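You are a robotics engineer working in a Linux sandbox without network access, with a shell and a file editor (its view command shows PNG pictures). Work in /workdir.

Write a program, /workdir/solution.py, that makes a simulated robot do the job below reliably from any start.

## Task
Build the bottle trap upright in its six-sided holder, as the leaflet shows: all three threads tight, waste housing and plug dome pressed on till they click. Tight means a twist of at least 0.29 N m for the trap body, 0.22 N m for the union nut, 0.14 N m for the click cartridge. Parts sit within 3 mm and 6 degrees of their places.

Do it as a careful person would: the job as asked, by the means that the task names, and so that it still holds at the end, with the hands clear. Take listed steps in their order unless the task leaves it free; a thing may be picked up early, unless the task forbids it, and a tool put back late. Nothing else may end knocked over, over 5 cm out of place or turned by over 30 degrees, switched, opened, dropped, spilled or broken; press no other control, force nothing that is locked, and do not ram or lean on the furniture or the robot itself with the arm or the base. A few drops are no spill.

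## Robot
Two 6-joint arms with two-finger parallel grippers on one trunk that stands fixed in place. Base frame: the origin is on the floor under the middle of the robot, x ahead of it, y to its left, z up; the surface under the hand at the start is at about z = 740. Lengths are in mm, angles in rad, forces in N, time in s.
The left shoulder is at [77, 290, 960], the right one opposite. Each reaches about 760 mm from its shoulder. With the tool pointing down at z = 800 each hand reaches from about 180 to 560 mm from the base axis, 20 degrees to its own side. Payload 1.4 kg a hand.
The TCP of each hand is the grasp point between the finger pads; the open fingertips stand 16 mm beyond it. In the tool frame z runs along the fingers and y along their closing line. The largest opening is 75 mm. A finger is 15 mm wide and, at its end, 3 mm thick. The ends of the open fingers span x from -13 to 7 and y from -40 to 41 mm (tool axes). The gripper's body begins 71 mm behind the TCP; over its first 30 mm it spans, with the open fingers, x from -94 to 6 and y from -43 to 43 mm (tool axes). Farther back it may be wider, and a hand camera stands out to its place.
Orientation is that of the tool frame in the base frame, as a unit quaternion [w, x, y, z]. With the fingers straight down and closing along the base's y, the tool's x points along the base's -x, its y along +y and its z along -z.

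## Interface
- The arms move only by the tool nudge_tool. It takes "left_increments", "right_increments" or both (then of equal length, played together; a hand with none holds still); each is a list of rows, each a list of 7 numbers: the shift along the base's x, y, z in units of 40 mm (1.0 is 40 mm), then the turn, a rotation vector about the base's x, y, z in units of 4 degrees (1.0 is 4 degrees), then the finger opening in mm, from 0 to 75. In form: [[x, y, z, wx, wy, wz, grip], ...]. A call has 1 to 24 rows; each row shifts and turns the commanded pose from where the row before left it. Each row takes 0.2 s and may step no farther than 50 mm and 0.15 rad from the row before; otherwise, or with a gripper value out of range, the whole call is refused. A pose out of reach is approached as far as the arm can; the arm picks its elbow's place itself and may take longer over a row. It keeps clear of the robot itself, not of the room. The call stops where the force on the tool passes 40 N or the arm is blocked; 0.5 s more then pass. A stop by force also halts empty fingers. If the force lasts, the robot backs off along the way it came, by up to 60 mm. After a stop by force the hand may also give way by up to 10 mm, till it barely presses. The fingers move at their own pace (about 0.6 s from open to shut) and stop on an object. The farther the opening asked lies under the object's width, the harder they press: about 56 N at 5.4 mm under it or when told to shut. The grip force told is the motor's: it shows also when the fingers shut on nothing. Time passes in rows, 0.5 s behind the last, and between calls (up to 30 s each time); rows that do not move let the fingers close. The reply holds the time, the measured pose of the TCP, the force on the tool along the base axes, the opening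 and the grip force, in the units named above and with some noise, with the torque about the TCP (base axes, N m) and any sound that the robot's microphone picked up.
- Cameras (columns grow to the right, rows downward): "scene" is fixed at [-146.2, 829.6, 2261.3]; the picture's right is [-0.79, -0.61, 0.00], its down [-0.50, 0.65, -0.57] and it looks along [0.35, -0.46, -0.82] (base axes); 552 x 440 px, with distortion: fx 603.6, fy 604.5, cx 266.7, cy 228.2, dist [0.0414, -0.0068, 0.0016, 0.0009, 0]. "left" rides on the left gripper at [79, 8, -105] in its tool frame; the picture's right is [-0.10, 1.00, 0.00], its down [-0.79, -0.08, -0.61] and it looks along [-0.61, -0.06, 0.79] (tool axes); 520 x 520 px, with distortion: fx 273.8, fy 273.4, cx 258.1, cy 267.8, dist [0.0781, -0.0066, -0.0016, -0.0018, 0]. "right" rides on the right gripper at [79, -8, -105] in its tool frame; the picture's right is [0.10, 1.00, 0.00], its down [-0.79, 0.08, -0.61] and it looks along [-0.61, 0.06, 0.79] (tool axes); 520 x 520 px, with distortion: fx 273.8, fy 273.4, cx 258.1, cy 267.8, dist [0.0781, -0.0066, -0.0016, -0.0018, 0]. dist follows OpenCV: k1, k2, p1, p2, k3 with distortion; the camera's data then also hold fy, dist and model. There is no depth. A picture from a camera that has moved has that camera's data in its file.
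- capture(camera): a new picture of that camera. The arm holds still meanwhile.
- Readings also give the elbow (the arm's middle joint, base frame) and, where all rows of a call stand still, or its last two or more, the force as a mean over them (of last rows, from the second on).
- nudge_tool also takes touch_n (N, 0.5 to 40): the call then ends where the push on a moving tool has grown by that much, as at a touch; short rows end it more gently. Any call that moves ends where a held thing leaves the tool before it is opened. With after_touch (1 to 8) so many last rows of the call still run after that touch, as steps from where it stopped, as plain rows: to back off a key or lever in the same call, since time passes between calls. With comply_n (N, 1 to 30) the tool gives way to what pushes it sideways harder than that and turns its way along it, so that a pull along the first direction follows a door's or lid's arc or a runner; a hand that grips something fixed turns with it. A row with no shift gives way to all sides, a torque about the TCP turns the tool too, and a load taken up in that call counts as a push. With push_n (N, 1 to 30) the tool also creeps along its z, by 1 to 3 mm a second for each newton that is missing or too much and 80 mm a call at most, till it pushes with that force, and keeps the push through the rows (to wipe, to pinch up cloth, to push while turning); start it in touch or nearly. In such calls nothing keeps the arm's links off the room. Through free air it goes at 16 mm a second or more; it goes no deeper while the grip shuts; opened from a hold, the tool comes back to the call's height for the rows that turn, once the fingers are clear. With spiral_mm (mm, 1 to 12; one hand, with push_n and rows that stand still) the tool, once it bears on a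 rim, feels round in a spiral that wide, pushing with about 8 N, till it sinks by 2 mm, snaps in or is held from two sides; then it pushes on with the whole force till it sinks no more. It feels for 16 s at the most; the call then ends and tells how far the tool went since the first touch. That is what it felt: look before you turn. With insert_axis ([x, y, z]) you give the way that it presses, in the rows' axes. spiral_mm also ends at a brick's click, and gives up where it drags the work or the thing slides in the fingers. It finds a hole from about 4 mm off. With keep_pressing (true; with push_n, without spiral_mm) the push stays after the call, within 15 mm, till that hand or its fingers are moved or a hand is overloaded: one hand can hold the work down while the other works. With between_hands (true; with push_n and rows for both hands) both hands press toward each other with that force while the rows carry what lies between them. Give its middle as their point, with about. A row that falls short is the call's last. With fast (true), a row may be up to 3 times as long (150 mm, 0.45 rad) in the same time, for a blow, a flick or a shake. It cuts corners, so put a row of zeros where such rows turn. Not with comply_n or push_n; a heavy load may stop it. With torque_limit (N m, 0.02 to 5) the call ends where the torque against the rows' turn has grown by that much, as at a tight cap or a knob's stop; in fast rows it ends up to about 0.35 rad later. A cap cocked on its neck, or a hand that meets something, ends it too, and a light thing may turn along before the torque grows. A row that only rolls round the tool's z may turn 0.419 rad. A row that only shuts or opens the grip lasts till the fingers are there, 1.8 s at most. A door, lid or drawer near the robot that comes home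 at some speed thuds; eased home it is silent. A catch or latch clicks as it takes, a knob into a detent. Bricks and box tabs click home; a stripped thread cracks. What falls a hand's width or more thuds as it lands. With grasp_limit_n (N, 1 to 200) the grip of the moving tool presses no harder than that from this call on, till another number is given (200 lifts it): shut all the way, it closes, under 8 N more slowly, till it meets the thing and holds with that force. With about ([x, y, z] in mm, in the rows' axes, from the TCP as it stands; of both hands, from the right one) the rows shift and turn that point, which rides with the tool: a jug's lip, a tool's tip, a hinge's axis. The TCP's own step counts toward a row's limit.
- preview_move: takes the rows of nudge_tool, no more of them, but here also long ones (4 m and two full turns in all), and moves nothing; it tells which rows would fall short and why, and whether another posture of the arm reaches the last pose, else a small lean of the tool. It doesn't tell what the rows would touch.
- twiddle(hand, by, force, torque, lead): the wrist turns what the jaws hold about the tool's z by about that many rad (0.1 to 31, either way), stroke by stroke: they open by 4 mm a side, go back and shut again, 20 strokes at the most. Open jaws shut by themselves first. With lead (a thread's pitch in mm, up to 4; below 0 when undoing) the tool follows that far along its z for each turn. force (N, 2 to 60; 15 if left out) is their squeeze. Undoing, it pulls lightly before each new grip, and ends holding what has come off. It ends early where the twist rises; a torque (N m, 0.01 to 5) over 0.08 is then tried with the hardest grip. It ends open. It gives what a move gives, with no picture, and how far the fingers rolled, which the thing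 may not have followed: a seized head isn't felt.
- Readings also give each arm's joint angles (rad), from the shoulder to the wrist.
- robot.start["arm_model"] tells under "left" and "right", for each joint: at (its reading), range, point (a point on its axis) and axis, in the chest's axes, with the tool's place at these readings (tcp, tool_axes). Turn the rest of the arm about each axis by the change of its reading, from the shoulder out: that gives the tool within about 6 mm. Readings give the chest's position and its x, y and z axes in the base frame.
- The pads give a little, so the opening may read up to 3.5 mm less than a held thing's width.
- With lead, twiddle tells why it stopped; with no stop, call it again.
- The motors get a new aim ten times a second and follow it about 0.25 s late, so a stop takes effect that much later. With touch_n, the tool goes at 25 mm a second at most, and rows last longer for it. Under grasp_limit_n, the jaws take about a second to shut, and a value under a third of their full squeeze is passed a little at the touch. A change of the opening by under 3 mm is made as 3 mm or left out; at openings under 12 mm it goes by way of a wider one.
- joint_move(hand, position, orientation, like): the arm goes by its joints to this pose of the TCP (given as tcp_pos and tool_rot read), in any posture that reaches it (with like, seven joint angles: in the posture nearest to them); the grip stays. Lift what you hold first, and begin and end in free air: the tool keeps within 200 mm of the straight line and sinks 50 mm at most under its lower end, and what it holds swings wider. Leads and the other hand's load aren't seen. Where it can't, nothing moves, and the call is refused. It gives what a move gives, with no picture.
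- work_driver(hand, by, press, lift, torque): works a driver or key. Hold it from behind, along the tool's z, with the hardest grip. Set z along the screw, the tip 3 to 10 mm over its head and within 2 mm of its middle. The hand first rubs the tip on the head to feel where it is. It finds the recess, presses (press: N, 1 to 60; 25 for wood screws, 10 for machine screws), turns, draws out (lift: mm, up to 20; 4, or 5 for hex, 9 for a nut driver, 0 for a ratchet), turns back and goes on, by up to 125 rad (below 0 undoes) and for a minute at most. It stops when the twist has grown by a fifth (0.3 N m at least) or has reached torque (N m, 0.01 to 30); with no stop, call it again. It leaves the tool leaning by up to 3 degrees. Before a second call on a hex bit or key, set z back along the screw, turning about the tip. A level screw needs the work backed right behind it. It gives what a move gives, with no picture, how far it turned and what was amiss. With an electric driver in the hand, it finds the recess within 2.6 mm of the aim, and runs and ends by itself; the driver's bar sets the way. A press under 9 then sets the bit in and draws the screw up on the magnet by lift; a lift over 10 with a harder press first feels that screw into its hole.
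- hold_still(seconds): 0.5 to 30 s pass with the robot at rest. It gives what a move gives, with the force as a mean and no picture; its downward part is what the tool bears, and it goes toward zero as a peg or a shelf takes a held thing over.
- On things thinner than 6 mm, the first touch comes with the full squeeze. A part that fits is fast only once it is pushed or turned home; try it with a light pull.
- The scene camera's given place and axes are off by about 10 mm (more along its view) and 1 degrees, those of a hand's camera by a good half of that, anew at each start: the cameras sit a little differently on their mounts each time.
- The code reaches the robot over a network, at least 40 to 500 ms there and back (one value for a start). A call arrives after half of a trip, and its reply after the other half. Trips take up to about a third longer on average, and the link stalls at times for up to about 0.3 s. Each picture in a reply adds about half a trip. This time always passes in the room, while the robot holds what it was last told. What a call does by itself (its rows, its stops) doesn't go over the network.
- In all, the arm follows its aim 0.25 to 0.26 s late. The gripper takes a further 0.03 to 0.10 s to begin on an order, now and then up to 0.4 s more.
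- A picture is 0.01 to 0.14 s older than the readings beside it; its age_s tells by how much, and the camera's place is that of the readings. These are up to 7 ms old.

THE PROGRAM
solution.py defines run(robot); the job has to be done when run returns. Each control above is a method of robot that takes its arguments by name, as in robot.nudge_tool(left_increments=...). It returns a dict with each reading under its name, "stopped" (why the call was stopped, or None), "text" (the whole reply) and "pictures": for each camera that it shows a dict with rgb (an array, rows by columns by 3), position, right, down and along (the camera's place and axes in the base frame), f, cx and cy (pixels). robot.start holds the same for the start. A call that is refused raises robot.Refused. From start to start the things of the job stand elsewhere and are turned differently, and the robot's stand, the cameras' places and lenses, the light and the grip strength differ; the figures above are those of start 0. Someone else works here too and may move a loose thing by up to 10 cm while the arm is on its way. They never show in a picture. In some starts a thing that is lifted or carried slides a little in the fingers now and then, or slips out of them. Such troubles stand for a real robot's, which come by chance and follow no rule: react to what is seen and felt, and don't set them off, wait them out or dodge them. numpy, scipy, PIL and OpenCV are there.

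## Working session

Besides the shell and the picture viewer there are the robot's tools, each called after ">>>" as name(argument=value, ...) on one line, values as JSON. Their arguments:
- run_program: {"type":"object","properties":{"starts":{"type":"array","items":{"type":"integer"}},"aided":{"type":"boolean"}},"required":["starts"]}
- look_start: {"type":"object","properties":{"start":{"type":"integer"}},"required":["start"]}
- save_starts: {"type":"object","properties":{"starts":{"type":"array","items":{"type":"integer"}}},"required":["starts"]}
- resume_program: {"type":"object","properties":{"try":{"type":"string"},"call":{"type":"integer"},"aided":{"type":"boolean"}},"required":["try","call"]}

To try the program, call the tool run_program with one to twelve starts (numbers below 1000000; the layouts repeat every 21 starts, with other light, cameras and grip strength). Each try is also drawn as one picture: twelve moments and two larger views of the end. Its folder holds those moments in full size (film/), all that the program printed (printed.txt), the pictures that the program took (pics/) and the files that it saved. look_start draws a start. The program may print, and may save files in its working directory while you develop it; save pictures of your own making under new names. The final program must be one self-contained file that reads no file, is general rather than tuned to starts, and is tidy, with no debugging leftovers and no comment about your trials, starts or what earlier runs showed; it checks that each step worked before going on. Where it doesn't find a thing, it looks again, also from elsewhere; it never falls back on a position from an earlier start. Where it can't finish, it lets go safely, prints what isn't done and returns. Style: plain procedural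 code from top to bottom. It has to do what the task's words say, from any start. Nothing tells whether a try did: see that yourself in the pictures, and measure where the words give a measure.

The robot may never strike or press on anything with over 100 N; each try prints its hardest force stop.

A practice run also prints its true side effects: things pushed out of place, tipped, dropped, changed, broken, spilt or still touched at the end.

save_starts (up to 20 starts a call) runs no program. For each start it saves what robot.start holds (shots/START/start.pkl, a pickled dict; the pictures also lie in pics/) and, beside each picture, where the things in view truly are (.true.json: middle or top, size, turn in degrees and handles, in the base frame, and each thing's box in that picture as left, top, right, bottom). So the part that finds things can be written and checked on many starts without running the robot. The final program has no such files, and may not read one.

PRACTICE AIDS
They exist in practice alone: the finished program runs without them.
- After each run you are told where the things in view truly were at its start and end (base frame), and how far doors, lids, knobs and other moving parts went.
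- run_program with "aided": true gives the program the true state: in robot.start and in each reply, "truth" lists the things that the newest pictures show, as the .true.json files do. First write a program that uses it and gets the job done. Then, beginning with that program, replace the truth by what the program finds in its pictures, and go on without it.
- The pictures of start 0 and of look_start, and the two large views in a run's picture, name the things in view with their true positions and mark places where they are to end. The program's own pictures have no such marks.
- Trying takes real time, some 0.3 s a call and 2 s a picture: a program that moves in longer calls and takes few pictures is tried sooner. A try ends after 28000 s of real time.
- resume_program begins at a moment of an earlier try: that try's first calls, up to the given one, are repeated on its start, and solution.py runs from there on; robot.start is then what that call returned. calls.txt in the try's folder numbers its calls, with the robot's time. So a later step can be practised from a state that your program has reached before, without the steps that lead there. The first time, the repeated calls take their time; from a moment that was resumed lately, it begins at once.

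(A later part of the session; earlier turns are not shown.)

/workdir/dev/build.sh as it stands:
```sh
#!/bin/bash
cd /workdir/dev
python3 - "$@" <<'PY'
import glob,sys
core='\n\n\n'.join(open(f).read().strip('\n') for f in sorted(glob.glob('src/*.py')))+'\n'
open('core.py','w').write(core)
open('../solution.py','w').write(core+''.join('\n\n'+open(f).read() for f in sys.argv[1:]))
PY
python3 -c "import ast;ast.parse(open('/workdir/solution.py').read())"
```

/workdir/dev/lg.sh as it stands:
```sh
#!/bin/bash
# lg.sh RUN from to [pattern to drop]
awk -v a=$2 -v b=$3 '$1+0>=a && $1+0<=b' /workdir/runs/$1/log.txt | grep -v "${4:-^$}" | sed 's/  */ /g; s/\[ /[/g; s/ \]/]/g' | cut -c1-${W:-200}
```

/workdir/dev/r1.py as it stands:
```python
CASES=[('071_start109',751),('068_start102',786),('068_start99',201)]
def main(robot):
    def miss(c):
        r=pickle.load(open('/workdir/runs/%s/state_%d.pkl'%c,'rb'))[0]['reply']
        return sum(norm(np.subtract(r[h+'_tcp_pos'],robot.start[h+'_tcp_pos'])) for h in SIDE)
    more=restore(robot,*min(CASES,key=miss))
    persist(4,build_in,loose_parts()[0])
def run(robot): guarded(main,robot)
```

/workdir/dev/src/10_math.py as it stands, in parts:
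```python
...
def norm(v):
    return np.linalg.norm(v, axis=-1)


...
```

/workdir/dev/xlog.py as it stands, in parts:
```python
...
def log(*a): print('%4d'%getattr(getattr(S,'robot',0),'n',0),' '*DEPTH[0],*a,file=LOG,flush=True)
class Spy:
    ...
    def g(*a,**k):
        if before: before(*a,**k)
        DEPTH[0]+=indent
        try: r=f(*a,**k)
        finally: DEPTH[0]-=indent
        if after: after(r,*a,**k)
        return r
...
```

```bash
cd /workdir/dev; W=170 ./lg.sh 077_start131 563 650 "reg " | head -24; echo; W=170 ./lg.sh 077_start133 299 400 "reg " | head -44; echo; W=170 ./lg.sh 077_start140 489 650 "reg " | head -44
```

```text
 563 !! None heard: thud
 563 DROPPED nut 8 18 [518. -258. 1066.]
 563 TROUBLE the nut was dropped
 563 ===== build_in nut t866 cpu194
 563 FIND AGAIN nut [518. -258. 1066.] T[nut [678.0, -189.0] yaw -171.0 tilt 175 z [739.0, 769.0]]
 567 found 2 missing [] nut 0.40[683. -192. 764.]
 571 found 4 missing [] nut 0.56[675. -189. 749.]
 571 found again [675. -189. 761.] [-0. -0. -1.] T[nut [675.0, -189.0] yaw -149.0 tilt 180 z [740.0, 764.0]]
 571 direct nut 10 0.00
 571 ===== shift_part nut t886 cpu217
 571 move nut 0.69 [392. -151. 766.]
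 571 take nut right 0 [210. -132. 0.] q2 0.92
 573 resting nut 14 0.27/153 [-0.1 0.1 0.2] [-0. 0. -0.] T[nut [675.0, -189.0] yaw -149.0 tilt 180 z [740.0, 764.0]]
 573 FIND AGAIN nut [675. -189. 761.] T[nut [675.0, -189.0] yaw -149.0 tilt 180 z [740.0, 764.0]]
 580 found 2 missing [] nut 0.56[672. -189. 752.]
 584 found 4 missing [] nut 0.51[673. -189. 751.]
 584 found again [673. -189. 763.] [-0. -0. -1.] T[nut [675.0, -189.0] yaw -149.0 tilt 180 z [740.0, 764.0]]
 584 taken False gap 75.0
 584 direct nut 8 0.00
 584 ===== shift_part nut t931 cpu251
 584 move nut 0.27 [351. 8. 766.]
 584 take nut right 0 [210. -132. 0.] q2 0.94
 586 resting nut 14 0.28/151 [1. 0.5 -1.8] [0. 0. 0.] T[nut [675.0, -189.0] yaw -149.0 tilt 180 z [740.0, 764.0]]
 586 FIND AGAIN nut [673. -189. 763.] T[nut [675.0, -189.0] yaw -149.0 tilt 180 z [740.0, 764.0]]

 299 DROPPED body 6 10 [499. 33. 911.]
 299 TROUBLE the body was dropped
 299 ===== build_in body t558 cpu100
 299 FIND AGAIN body [499. 33. 911.] T[body [247.0, -109.0] yaw -29.0 tilt 115 z [715.0, 826.0]]
 303 found 2 missing ['body'] body 0.29
 312 found 6 missing ['body'] body 0.25
 344 found 22 missing [] body 0.69[231. -121. 772.]
 349 found 24 missing [] body 0.64[231. -122. 773.]
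 349 found again [219. -156. 774.] [0.33 0.94 -0.04] T[body [238.0, -125.0] yaw -20.0 tilt 92 z [725.0, 808.0]]
 349 direct body 30 0.57
 349 take body right 0 [72. 66. 0.] q2 1.62
 353 resting body 14 0.87/174 [-0.5 -1. 0.7] [-0.8 -0.3 0.1] T[body [238.0, -125.0] yaw -20.0 tilt 92 z [725.0, 808.0]]
 357 resting body 4 0.86/180 [0.3 -0.3 0.1] [0.2 0.2 -0.2] T[body [238.0, -125.0] yaw -20.0 tilt 92 z [725.0, 808.0]]
 366 held body 0.44/178 [1.2 0.3 1.1] [-0. 1.7 -0.1] gap 39.2 T[body [242.0, -113.0] yaw -22.0 tilt 92 z [777.0, 857.0]]
 366 taken True gap 39.2
 366 ===== put_in body right t777 cpu208
 367 !! stopped in row 8 (right hand): the held thing left the tool; the commanded pose is now the measured one stopped in row 8 (right hand): the held thing left the too
 367 TROUBLE the body slipped out of the fingers
 367 ===== build_in body t780 cpu208
 367 FIND AGAIN body [325. -52. 818.] T[body [311.0, -81.0] yaw -16.0 tilt 3 z [739.0, 816.0]]
 372 found 2 missing [] body 0.76[307. -79. 778.]
 376 found 4 missing [] body 0.76[307. -79. 778.]
 376 found again [307. -79. 742.] [0.01 -0. 1.] T[body [314.0, -83.0] yaw -24.0 tilt 0 z [740.0, 812.0]]
 376 direct body 222 0.81
 376 take body right 0 [120. 37. 0.] q2 2.29
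 379 resting body 14 0.77/289 [-0.4 -0. -0.3] [-0. 0.2 0.3] T[body [314.0, -83.0] yaw -24.0 tilt 0 z [740.0, 812.0]]
 385 resting body 4 0.74/288 [-0.4 0.1 -0.] [-0.1 0.1 0.2] T[body [314.0, -83.0] yaw -24.0 tilt 0 z [740.0, 812.0]]
 389 held body 0.71/284 [0.4 0. -0.3] [-0. 0. -0.] gap 40.0 T[body [315.0, -102.0] yaw -24.0 tilt 1 z [789.0, 862.0]]
 389 taken True gap 40.0
 389 ===== put_in body right t851 cpu242
 390 !! stopped in row 7 (right hand): the held thing left the tool; the commanded pose is now the measured one stopped in row 7 (right hand): the held thing left the too
 390 TROUBLE the body slipped out of the fingers
 390 ===== build_in body t856 cpu242
 390 FIND AGAIN body [461. -16. 827.] T[body [470.0, 8.0] yaw -41.0 tilt 80 z [732.0, 815.0]]
 395 found 2 missing [] body 0.65[465. 14. 774.]
 399 found 4 missing [] body 0.70[465. 14. 774.]
 399 found again [441. -12. 768.] [0.68 0.72 0.15] T[body [470.0, 8.0] yaw -41.0 tilt 80 z [732.0, 815.0]]
 399 direct body 73 0.00
 399 ===== shift_part body t889 cpu283
 399 move body 0.00 
 399 move body 1.01 [411. -446. 770.]
 399 take body right 1 [80. 132. 0.] q2 2.12

 489 !! None heard: thud
 489 DROPPED washer 2 9 [500. -10. 942.]
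 489 TROUBLE the washer was dropped
 489 ===== build_in washer t681 cpu130
 489 FIND AGAIN washer [500. -10. 942.] T[washer [616.0, -116.0] yaw 53.0 tilt 16 z [740.0, 761.0]]
 493 found 2 missing [] washer 0.81[604. -122. 744.]
 498 found 4 missing [] washer 0.70[602. -122. 745.]
 498 found again [602. -122. 741.] [0. 0. 1.] T[washer [607.0, -124.0] yaw 62.0 tilt 0 z [740.0, 748.0]]
 498 direct washer 17 0.76
 498 take washer right 0 [60. 48. 0.] q2 1.36
 503 resting washer 14 0.35/122 [2.6 -7.4 -1.5] [-0. -0. 0.] T[washer [607.0, -124.0] yaw 62.0 tilt 0 z [740.0, 748.0]]
 509 resting washer 4 0.22/71 [0.6 -0.1 2.5] [-0. 0. -0.] T[washer [607.0, -124.0] yaw 62.0 tilt 0 z [740.0, 748.0]]
 514 resting washer 4 0.26/96 [0. -0.5 -1.3] [0. -0. -0.] T[washer [607.0, -124.0] yaw 62.0 tilt 0 z [740.0, 748.0]]
 524 taken False gap 58.6
 524 direct washer 14 0.43
 524 take washer right 0 [60. 48. 0.] q2 1.34
 526 resting washer 14 0.34/122 [-4.3 0.8 -0.8] [-0. 0. 0.] T[washer [619.0, -104.0] yaw 84.0 tilt 0 z [740.0, 748.0]]
 535 resting washer 4 0.20/82 [1.7 -0.8 1.5] [-0. 0. 0.] T[washer [619.0, -104.0] yaw 84.0 tilt 0 z [740.0, 748.0]]
 541 resting washer 4 0.25/109 [-0.1 -0.4 -2.] [0. -0. -0.] T[washer [619.0, -104.0] yaw 84.0 tilt 0 z [740.0, 748.0]]
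 548 resting washer 4 0.24/71 [-0.2 0.6 2.9] [-0. 0. -0.] T[washer [619.0, -104.0] yaw 84.0 tilt 0 z [740.0, 748.0]]
 558 taken False gap 59.4
 558 direct washer 16 0.28
 558 ===== shift_part washer t762 cpu144
 558 move washer 0.57 [280. 40. 740.]
 558 take washer right 0 [45. 30. 0.] q2 1.07
 560 resting washer 14 0.35/126 [3.1 10.5 -0.4] [-0.1 0.1 -0.] T[washer [619.0, -104.0] yaw 84.0 tilt 0 z [740.0, 748.0]]
 569 resting washer 4 0.35/124 [2.4 0.5 4.3] [0. -0. -0.] T[washer [619.0, -104.0] yaw 84.0 tilt 0 z [740.0, 748.0]]
 576 resting washer 4 0.33/124 [1.9 0.2 -0.9] [-0.1 0. -0.] T[washer [619.0, -104.0] yaw 84.0 tilt 0 z [740.0, 748.0]]
 583 resting washer 4 0.34/122 [0.3 1.4 -0.1] [-0. 0. -0.] T[washer [619.0, -104.0] yaw 84.0 tilt 0 z [740.0, 748.0]]
 593 taken False gap 58.9
 593 direct washer 34 0.77
 593 take washer right 0 [30. 48. 0.] q2 1.56
 595 resting washer 14 0.45/122 [0.9 5. -2.9] [-0.1 0. 0.] T[washer [619.0, -105.0] yaw 84.0 tilt 0 z [740.0, 748.0]]
 603 resting washer 4 0.39/109 [-0.8 1. -3.3] [-0.1 0. -0.] T[washer [619.0, -105.0] yaw 84.0 tilt 0 z [740.0, 748.0]]
 610 resting washer 4 0.47/90 [-0.2 0.2 0.2] [-0. -0. 0.] T[washer [619.0, -105.0] yaw 84.0 tilt 0 z [740.0, 748.0]]
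 615 taken False gap 58.9
 615 direct washer 27 0.33
 615 take washer left 0 [315. 52. 0.] q2 0.76
 620 resting washer 14 0.24/120 [7.3 5.7 0.4] [0. 0. 0.] T[washer [635.0, -95.0] yaw 117.0 tilt 0 z [740.0, 748.0]]
 620 FIND AGAIN washer [610. -111. 739.] T[washer [635.0, -95.0] yaw 117.0 tilt 0 z [740.0, 748.0]]
 629 found 2 missing [] washer 0.90[635. -94. 741.]
 633 found 4 missing [] washer 0.90[636. -94. 741.]
 633 found again [636. -94. 737.] [0. 0. 1.] T[washer [635.0, -95.0] yaw 117.0 tilt 0 z [740.0, 748.0]]
 633 taken False gap 75.1
```

```bash
cd /workdir/dev; cat ms.py; python3 ms.py 077_start140 500 640
```

```text
import sys,glob,cv2,numpy as np
d=glob.glob(f'/workdir/runs/{sys.argv[1]}*')[0]; a,b=(map(int,sys.argv[2:4]) if len(sys.argv)>2 else (0,99999))
fs=[f for f in sorted(glob.glob(d+'/s[0-9]*.*g')) if a<=int(f.split('/')[-1][1:-4])<=b][:20]
ims=[cv2.resize(cv2.imread(f),(400,400)) for f in fs]; n=min(4,len(ims)); ims+=[0*ims[0]]*(-len(ims)%n)
cv2.imwrite('/workdir/dev/a.png',np.vstack([np.hstack(ims[k:k+n]) for k in range(0,len(ims),n)]))
```

View /workdir/dev/a.png

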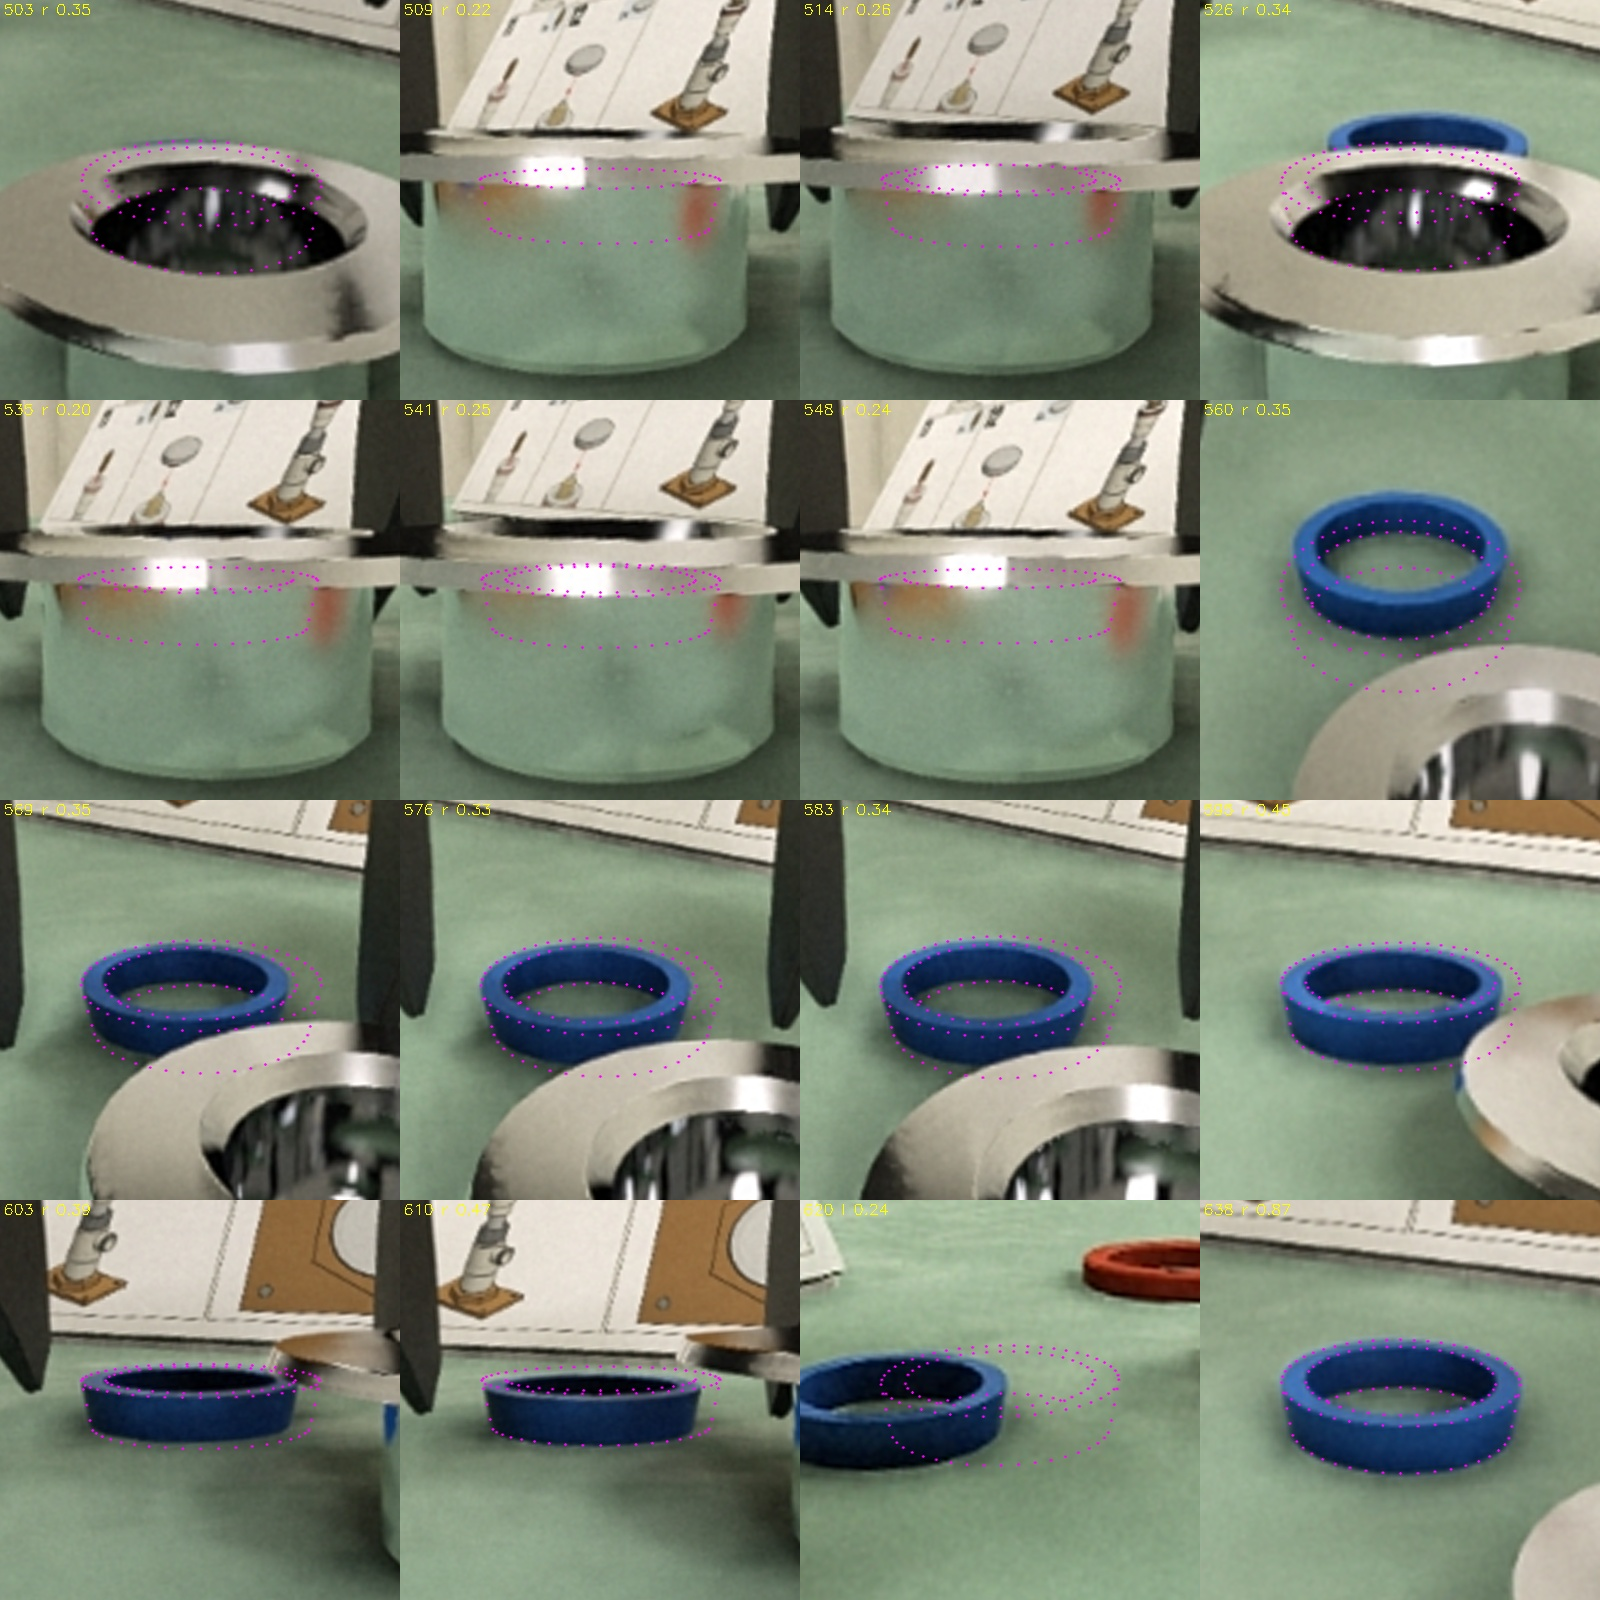

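```bash
cd /workdir/dev; cat > t59.py <<'EOF'
import re,glob,numpy as np,collections
good=collections.defaultdict(list); bad=collections.defaultdict(list)
for run in sorted(sum([glob.glob(f'/workdir/runs/{r}_start*') for r in ('055','068','071','075','077')],[])):
    L=open(run+'/log.txt').read().split('\n')
    for i,l in enumerate(L):
        w=l.split()
        if len(w)>4 and w[1]=='resting' and w[3]=='14':
            s=float(w[4].split('/')[0]); mv=np.linalg.norm(np.array(re.search(r'\[([^\]]*)\]',l).group(1).split(),float))
            end=[x for x in L[i:i+40] if ' taken ' in x or 'TROUBLE' in x]
            (good if end and 'taken True' in end[0] else bad)[w[2]].append((s,round(mv),'F' if 'FIND' in L[i+1] else ''))
for n in good: print(n,len(good[n]),'low good',[g[:2] for g in sorted(good[n])[:4]],'bad',' '.join('%.2f/%d%s'%b for b in sorted(bad[n])))
EOF
python3 t59.py; sed -i "1s/.*/CASES=[('077_start132',1062),('077_start139',668)]/; s/persist(4/persist(1/" r1.py; ./build.sh xlog.py r1.py
```

```text
cup 79 low good [(0.47, 4), (0.51, 5), (0.54, 3), (0.55, 3)] bad 0.07/3F 0.13/6F 0.15/3F 0.18/10F
seal 73 low good [(0.31, 10), (0.49, 3), (0.51, 3), (0.54, 12)] bad 0.03/8F 0.21/11F 0.31/3 0.34/2 0.34/4 0.34/4 0.38/5 0.69/4 0.89/4
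body 118 low good [(0.6, 1), (0.6, 2), (0.6, 2), (0.61, 2)] bad 0.06/2F 0.06/12F 0.60/2 0.62/2 0.63/3 0.65/3 0.66/2 0.68/2 0.69/1 0.69/3 0.69/3 0.69/4 0.70/1 0.70/3 0.71/3 0.75/1 0.75/3
tube 63 low good [(0.32, 4), (0.33, 5), (0.34, 3), (0.37, 1)] bad 
washer 60 low good [(0.55, 2), (0.61, 2), (0.62, 3), (0.64, 2)] bad 0.24/9F 0.34/4 0.35/8 0.35/11 0.45/6
nut 61 low good [(0.31, 2), (0.39, 3), (0.42, 2), (0.42, 3)] bad 0.03/3F 0.03/4F 0.27/0F 0.27/1F 0.28/2F
housing 67 low good [(0.6, 6), (0.66, 1), (0.66, 1), (0.66, 2)] bad 0.09/3F 0.80/4
gasket 56 low good [(0.52, 2), (0.52, 2), (0.53, 5), (0.53, 5)] bad 0.04/3F 0.09/7F 0.19/5F 0.54/3 0.63/6
strainer 71 low good [(0.41, 3), (0.43, 4), (0.51, 3), (0.53, 2)] bad 0.14/7F 0.21/18F 0.41/4 0.57/2
cartridge 108 low good [(0.41, 1), (0.43, 6), (0.44, 2), (0.5, 3)] bad 0.07/8F 0.15/17F 0.54/3 0.56/7 0.63/3 0.64/3 0.68/6 0.73/6 0.84/7 0.87/1 0.87/3 0.88/2
dome 65 low good [(0.42, 2), (0.44, 2), (0.45, 2), (0.46, 4)] bad 0.21/9F 0.51/3
```

>>> resume_program(try="077_start139", call=668, aided=true)

```text
start 139: the program ran to its end; ended at 1330 s after 49 calls; force stops 0; side effects: none; picture: runs/078_start139/film.png
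truly, at the start (base frame, mm): trap cup middle [456.0, -204.0, 769.0], turned -33.0 degrees; cup seal middle [515.0, -317.0, 756.0], turned -90.0 degrees; dip tube middle [527.0, 190.0, 790.0], turned -65.0 degrees; cone washer middle [515.0, -385.0, 758.0], turned -90.0 degrees; basin gasket middle [468.0, -11.0, 744.0], turned 20.0 degrees; waste strainer middle [399.0, -449.0, 751.0], turned 21.0 degrees; trap body middle [615.0, -6.0, 766.0], turned -22.0 degrees; union nut middle [430.0, 257.0, 752.0], turned -60.0 degrees; waste housing middle [435.0, 155.0, 764.0], turned 42.0 degrees; click cartridge middle [314.0, -336.0, 751.0], turned 84.0 degrees; plug dome middle [672.0, -327.0, 751.0], turned 174.0 degrees
truly, at the end (base frame, mm): trap cup middle [570.0, -150.0, 777.0], turned -32.0 degrees; cup seal middle [570.0, -151.0, 794.0], turned -22.0 degrees; dip tube middle [571.0, -150.0, 874.0], turned -93.0 degrees; cone washer middle [364.0, -198.0, 761.0], turned -154.0 degrees; basin gasket middle [468.0, -11.0, 744.0], turned 20.0 degrees; waste strainer middle [399.0, -449.0, 751.0], turned 21.0 degrees; trap body middle [570.0, -159.0, 832.0], turned -91.0 degrees; union nut middle [430.0, 257.0, 752.0], turned -60.0 degrees; waste housing middle [435.0, 155.0, 764.0], turned 42.0 degrees; plug dome middle [672.0, -327.0, 751.0], turned 174.0 degrees
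 "solution.py", line 2418, in main
    persist(1,build_in,loose_parts()[0])
    ~~~~~~~^^^^^^^^^^^^^^^^^^^^^^^^^^^^^
  File "solution.py", line 2286, in persist
    return step(*name)
  File "solution.py", line 2359, in g
    try: r=f(*a,**k)
           ~^^^^^^^^
  File "solution.py", line 2235, in build_in
    find_again(lost, S.lost_at)
    ~~~~~~~~~~^^^^^^^^^^^^^^^^^
  File "solution.py", line 2359, in g
    try: r=f(*a,**k)
           ~^^^^^^^^
  File "solution.py", line 2033, in find_again
    raise Trouble(f"the {name} isn't to be found")
<run_path>.Trouble: the washer isn't to be found
```

>>> resume_program(try="077_start132", call=1062, aided=true)

```text
start 132: the program ran to its end; ended at 1974 s after 48 calls; force stops 0; side effects: none; picture: runs/079_start132/film.png
truly, at the start (base frame, mm): trap cup middle [423.0, 323.0, 769.0], turned 143.0 degrees; cup seal middle [465.0, -217.0, 756.0], turned -90.0 degrees; dip tube middle [541.0, 202.0, 790.0], turned -17.0 degrees; cone washer middle [465.0, -285.0, 758.0], turned -90.0 degrees; basin gasket middle [306.0, -375.0, 744.0], turned -24.0 degrees; waste strainer middle [486.0, -496.0, 751.0], turned 85.0 degrees; trap body middle [622.0, 280.0, 766.0], turned -111.0 degrees; union nut middle [398.0, -103.0, 752.0], turned -11.0 degrees; waste housing middle [501.0, 125.0, 764.0], turned 10.0 degrees; click cartridge middle [552.0, -179.0, 751.0], turned 142.0 degrees; plug dome middle [656.0, -409.0, 751.0], turned 177.0 degrees
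truly, at the end (base frame, mm): trap cup middle [520.0, -50.0, 777.0], turned -93.0 degrees; dip tube middle [520.0, -50.0, 874.0], turned -124.0 degrees; basin gasket middle [345.0, 236.0, 769.0], turned -83.0 degrees; waste strainer middle [486.0, -496.0, 751.0], turned 85.0 degrees; trap body middle [520.0, -59.0, 832.0], turned -92.0 degrees; union nut middle [520.0, -50.0, 868.0], turned 118.0 degrees; waste housing middle [520.0, -50.0, 933.0], turned -8.0 degrees; click cartridge middle [541.0, -194.0, 751.0], turned -128.0 degrees; plug dome middle [656.0, -409.0, 751.0], turned 177.0 degrees; leaflet middle [798.0, -45.0, 873.0], turned -93.0 degrees
 "solution.py", line 2418, in main
    persist(1,build_in,loose_parts()[0])
    ~~~~~~~^^^^^^^^^^^^^^^^^^^^^^^^^^^^^
  File "solution.py", line 2286, in persist
    return step(*name)
  File "solution.py", line 2359, in g
    try: r=f(*a,**k)
           ~^^^^^^^^
  File "solution.py", line 2235, in build_in
    find_again(lost, S.lost_at)
    ~~~~~~~~~~^^^^^^^^^^^^^^^^^
  File "solution.py", line 2359, in g
    try: r=f(*a,**k)
           ~^^^^^^^^
  File "solution.py", line 2033, in find_again
    raise Trouble(f"the {name} isn't to be found")
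<run_path>.Trouble: the gasket isn't to be found
```

```bash
cd /workdir/dev; wc -l src/*.py; cat src/66_find.py
```

```text
    92 src/10_math.py
   115 src/20_arm.py
   214 src/30_move.py
   238 src/40_see.py
    49 src/45_shapes.py
    77 src/46_parts.py
   131 src/50_fixed.py
    57 src/55_world.py
   138 src/60_cal.py
    34 src/65_survey.py
   198 src/66_find.py
   216 src/70_grasp.py
   209 src/75_handle.py
    41 src/80_press.py
   128 src/85_screw.py
   346 src/90_steps.py
  2283 total
# How each paint differs from the table's, as logarithms of red over green and of green over blue.
PAINTS = {"table": (0, 0), "plain": (0.13, -0.09), "wood": (0.4, 0.32), "red": (1.1, 0.29), "blue": (-0.4, -0.68), "brass": (0.41, 1.26)}
# What gives a part away, as paint_spots takes it. The tube mirrors the table, but its mouth is dark.
PATCHES = {"plain": ("plain", 22, 17, 52, 12), "seal": ("black", 12, 27.5, 42, 3), "tube": ("black", 98, 5, 24, 4), "washer": ("blue", 14, 18, 36, 2),
           "gasket": ("red", 6, 25, 42, 2), "cartridge": ("brass", 14, 6, 32, 2)}


def shows(view, points):
    """Which points of space are in a picture's free part."""
    return in_sight(view, pixels(view, points)) & ((points - view.pose[0]) @ view.pose[1][:, 2] > 20)


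def table_grid(cell):
    x, y = np.meshgrid(np.arange(-360, 381, cell), np.arange(-600, 601, cell), indexing="ij")
    return place(S.fixed["holder"], np.dstack([x, y, 0 * x]))


def paint(view, name):
    """Where a picture shows one of the paints, or black."""
    if not hasattr(view, "paints"):
        logs = np.log(cv2.GaussianBlur(view.rgb.astype(np.float32), (0, 0), 1) + 6)
        spots = table_grid(15)[6:-14, 6:-6].reshape(-1, 3)
        spots = spots[shows(view, spots)]
        logs -= np.median(sample(logs, pixels(view, spots)) if len(spots) > 20 else logs[:200].reshape(-1, 3), 0)
        view.paints = cdist((logs[..., :2] - logs[..., 1:]).reshape(-1, 2), list(PAINTS.values())).argmin(1).reshape(view.hidden.shape).astype(np.uint8)
        view.black = logs.max(2) < -1.0
    return np.float32(view.black if name == "black" else view.paints == list(PAINTS).index(name))


def colour_of(name):
    return PATCHES.get(name, PATCHES["plain"])[0]


def unexplained(view, colour, known):
    """Where a picture shows a paint, but not on one of the known parts."""
    mask = SimpleNamespace(**{**vars(view), "hidden": paint(view, colour)})
    for name in (name for name in known if colour in (colour_of(name), "plain")):
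        for pose, (radius, _, half), _ in part_blocks(name, S.places[name]):
            hide(mask, place(pose, [radius * level(a) + z * UP for a in np.arange(8) * np.pi / 4 for z in (-half, half)]), 0)
    return mask.hidden


def stencil(view, name):
    """A picture in which nothing but one paint shows."""
    return SimpleNamespace(**{**vars(view), "store": {"planes": cv2.GaussianBlur(np.dstack([40 * paint(view, name)] * 3), (0, 0), 1.2)}})


def leaflet_outline(eye):
    """The leaflet's lower edge and the lower ends of its sides."""
    slope = ry(LEAFLET_LEAN)[:, 2]
    foot = [([0, y, 0], [0, 1, 0]) for y in np.linspace(-LEAFLET_HALF, LEAFLET_HALF, 30)]
    sides = [(up * slope + [0, y, 0], slope) for y in (-LEAFLET_HALF, LEAFLET_HALF) for up in np.arange(4, 70, 4)]
    return [np.array(column, float) for column in zip(*foot, *sides)]


def find_leaflet(views):
    """Finds the leaflet by where it covers the table."""
    start = S.fixed["leaflet"]
    line = place(start, [[20, y, 20] for y in range(-300, 301, 50)])
    views = sorted(views, key=lambda view: -shows(view, line).sum())[:8]
    masks = [stencil(view, "table") for view in views]
    guesses = [(start[0], start[1] @ rz(a * DEG)) for a in sorted(range(-20, 21, 4), key=abs)]
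    S.fixed["leaflet"] = locate(masks, leaflet_outline, guesses, spread_in(start[1], [30, 75, 0.5], [0.1, 0.1, 3])).pose
    S.leaflet_doubt = np.zeros(3)


def unscreened(eye, points):
    """Which points neither the leaflet nor the robot's trunk covers, seen from a place."""
    ends = np.array([(TRUNK + side * (TRUNK_HALF + 4) - eye) / (points - eye + 1e-6) for side in (-1, 1)])
    past_trunk = np.maximum(ends.min(0).max(-1), 0) > np.minimum(ends.max(0).min(-1), 1)
    page = invert(compose(S.fixed["leaflet"], (np.zeros(3), ry(LEAFLET_LEAN))))
    eye, points = place(page, eye), place(page, points)
    crossing = eye + (points - eye) * (eye[0] / np.minimum(eye[0] - points[..., :1], -1e-6))
    return past_trunk & ((points[..., 0] < 0) | (np.abs(crossing[..., 1]) > LEAFLET_HALF + 5))


def paint_spots(views, known, colour, height, radius, clear, count):
    """The places at a height over the table where the pictures agree on a ring of paint with none at the distance clear round it."""
    cell = 5
    grid = table_grid(cell) + height * UP
    total, weights = 0, 0.1
    for view in views:
        sight = view.pose[0] - grid
        weight = shows(view, grid) * unscreened(view.pose[0], grid) * (sight[..., 2] / norm(sight)) ** 2 * (300 / np.maximum(norm(sight), 250)) ** 2
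        total, weights = total + weight * sample(unexplained(view, colour, known), pixels(view, grid)), weights + weight
    plan = cv2.GaussianBlur(np.float32(total / weights), (0, 0), 0.6)
    cells = np.dstack(np.indices(plan.shape)[::-1])
    ring, round_it = ([sample(plan, cells + r / cell * level(a)[:2]) for a in np.arange(12) * np.pi / 6] for r in (radius, clear))
    page = place(invert(S.fixed["leaflet"]), grid)
    free = (page[..., 0] < -5) | (np.abs(page[..., 1]) > LEAFLET_HALF + 15)
    scores = (free * (np.mean(ring, 0) - np.percentile(round_it, 75, 0))).ravel()
    grid, paints = grid.reshape(-1, 3), (free * plan ** 3).ravel() + 1e-9
    spots = [grid[k] for k in peaks(scores, grid, 0.9 * clear, count) if scores[k] > max(0.25 * scores.max(), 0.05)]
    for _ in range(3):
        spots = [np.average(grid, 0, paints * (norm(grid - spot) < 0.9 * clear)) for spot in spots]
    return spots


def paint_share(views, masks, points):
    """For a grid of points, the share of the pictures in which a mask covers each; few pictures count for less."""
    total, count = 0, 0.7
    for view, mask in zip(views, masks):
        seen = shows(view, points) & unscreened(view.pose[0], points)
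        total, count = total + seen * sample(mask, pixels(view, points)), count + seen
    return total / count * (points[..., 2] > TABLE - 4)


def ring_guess(views, name, known):
    """Where and at what lean a ring covers its paint best: its middle and its turn. Random guesses are bred for that."""
    masks = [cv2.GaussianBlur(unexplained(view, colour_of(name), known), (0, 0), 1.5) for view in views]
    radius, random = PATCHES[name][2], np.random.default_rng(0)
    top = max(pose[0][2] + top_of(other) for other, pose in tower()) + 60
    grid = np.vstack([table_grid(5) + z * UP for z in np.arange(3, top - TABLE, 7)])
    chances = paint_share(views, masks, grid).ravel() ** 6 + 1e-12
    turns = Rotation.random(12000, random_state=0)
    middles = grid.reshape(-1, 3)[random.choice(len(chances), len(turns), p=chances / chances.sum())] + turns.apply([radius, 0, 0])
    for noise in (3, 2, 1.5, 1, 0.7, 0):
        rims = radius * CIRCLE @ np.swapaxes(turns.as_matrix(), 1, 2)
        on, within, without = (paint_share(views, masks, middles[:, None] + size * rims) for size in (1, 0.6, 1.4))
        best = np.repeat(np.argsort((within + without - np.sqrt(on)).mean(1))[:100], 20)
        middles = middles[best] + noise * random.normal(size=(len(best), 3))
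        turns = Rotation.from_rotvec(noise / radius * random.normal(size=(len(best), 3))) * turns[best]
    axis = turns[0].apply(UP)
    return middles[0], swing(UP, axis * np.sign(axis[2]))


def rest_poses(name, fallen):
    """The ways in which a part may rest on the table: its turns, its middle's height, and by how many degrees its lean may differ."""
    part, yaws = PARTS[name], np.arange(0, 360, 15) * DEG
    turns = yaws[:4] if name == "cup" else yaws if name == "body" else [0]
    flips = (0, np.pi) if fallen and not by_wall(name) and name != "tube" else (0,)
    upright = [([rz(yaw) @ rx(flip) for yaw in turns], part.height / 2, 0.5) for flip in flips]
    lying = [([rz(yaw) @ rx(np.pi / 2 + part.slope) @ rz(roll) for yaw in yaws], part.lying, 7 if name == "cartridge" else 4 if fallen else 2)
             for roll in ((-0.25, np.pi + 0.25) if name == "body" else (0,))]
    leaning = [([swing(UP, UP + 0.35 * level(yaw)) @ rx(flip) for yaw in yaws[::3]], 0.47 * part.height + 0.3 * part.radius, 7) for flip in flips]
    if not fallen or name == "cartridge":
        return lying if name in LYING else upright
    return upright + lying * (part.height > 15) + leaning * (part.height < 60)


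def ground_under(spot):
    """The height of the table, the rack's rails or the wooden plates at a spot."""
    tops = [pose[0][2] + half[2] for pose, half, _ in fixed_blocks("holder") + fixed_blocks("rack")[:2]
            if (np.abs(place(invert(pose), spot))[:2] < np.add(half[:2], 3)).all()]
    return max([TABLE] + tops)


def best_views(views, spot, radius):
    """The few nearest pictures that show all of a spot from above."""
    ring = spot + radius * np.array([level(a) for a in np.arange(6)] + [UP])
    merits = [(shows(view, ring) & unscreened(view.pose[0], ring)).mean() ** 3 * (view.pose[0] - spot)[2] / max(norm(view.pose[0] - spot), 200) ** 2
              for view in views]
    return [views[k] for k in np.argsort(merits)[::-1][:3] if merits[k] > 0.4 * max(merits)]


def fit_resting(views, name, spot, turns, height, lean):
    """Fits a part that rests in one of some turns with its middle near a spot."""
    part = PARTS[name]
    middle = np.array([*spot[:2], ground_under(spot) + height])
    views = best_views(views, middle, part.radius)
    if not views:
        return SimpleNamespace(score=0)
    spread = spread_in(np.eye(3), [7, 7, max(2, 0.7 * lean)], [lean, lean, 8 if len(turns) > 1 else 0.01])
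    outline = part_outline(name, anchor=part.height / 2, spacing=4)
    fit = locate(views, outline, [(middle, R) for R in turns], spread)
    alone = [fit_pose([view], outline, fit.pose, [2] * 3 + [DEG] * 3, (3, 1.5)) for view in views]
    fit.score = np.average([own.support for own in alone], weights=[own.count + 1 for own in alone]) - 0.005 * fit.strayed
    fit.score -= 0.06 * (lean > 1 and (standing(fit.pose) or upside_down(fit.pose)))
    if name in RINGS:
        share = paint_share(views, [paint(view, colour_of(name)) for view in views], place(fit.pose, PATCHES[name][2] * CIRCLE)).mean()
        fit.score *= min(share / 0.3, 1)
    fit.pose = place(fit.pose, -part.height / 2 * UP), fit.pose[1]
    return fit


def find_parts(views, names, fallen=False, least=0.35):
    """Finds parts in pictures of the table, the clearest first, away from those that are known; gives the names of those not found."""
    finds, sought, known = [], {}, [name for name in S.places if name not in names]
    for name in names:
        for rest in rest_poses(name, fallen):
            patch = PATCHES[name if name in PATCHES and (name != "tube" or rest[1] > PARTS[name].radius) else "plain"]
            sought.setdefault(patch, []).append((name, rest))
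    for patch, rests in sought.items():
        for spot in paint_spots(views, known, *patch):
            if all(norm((spot - centre_of(other, S.places[other]))[:2]) > 15 for other in known):
                finds += [(fit_resting(views, name, spot, *rest), name) for name, rest in rests]
            for view in views:
                view.store.clear()
    for name in (name for name in names if fallen and name in RINGS):
        middle, R = ring_guess(views, name, known)
        finds += [(fit_resting(views, name, middle, [R @ rx(flip)], middle[2] - ground_under(middle), 4), name) for flip in (0, np.pi)[:2 - by_wall(name)]]
    missing = list(names)
    for fit, name in sorted(finds, key=lambda find: -find[0].score):
        alike = [centre_of(other, pose) for other, pose in S.places.items() if other not in missing and colour_of(other) == colour_of(name)]
        if name in missing and fit.score > least and all(norm((centre_of(name, fit.pose) - at)[:2]) > 35 for at in alike):
            S.places[name] = fit.pose
            missing.remove(name)
    return missing
```

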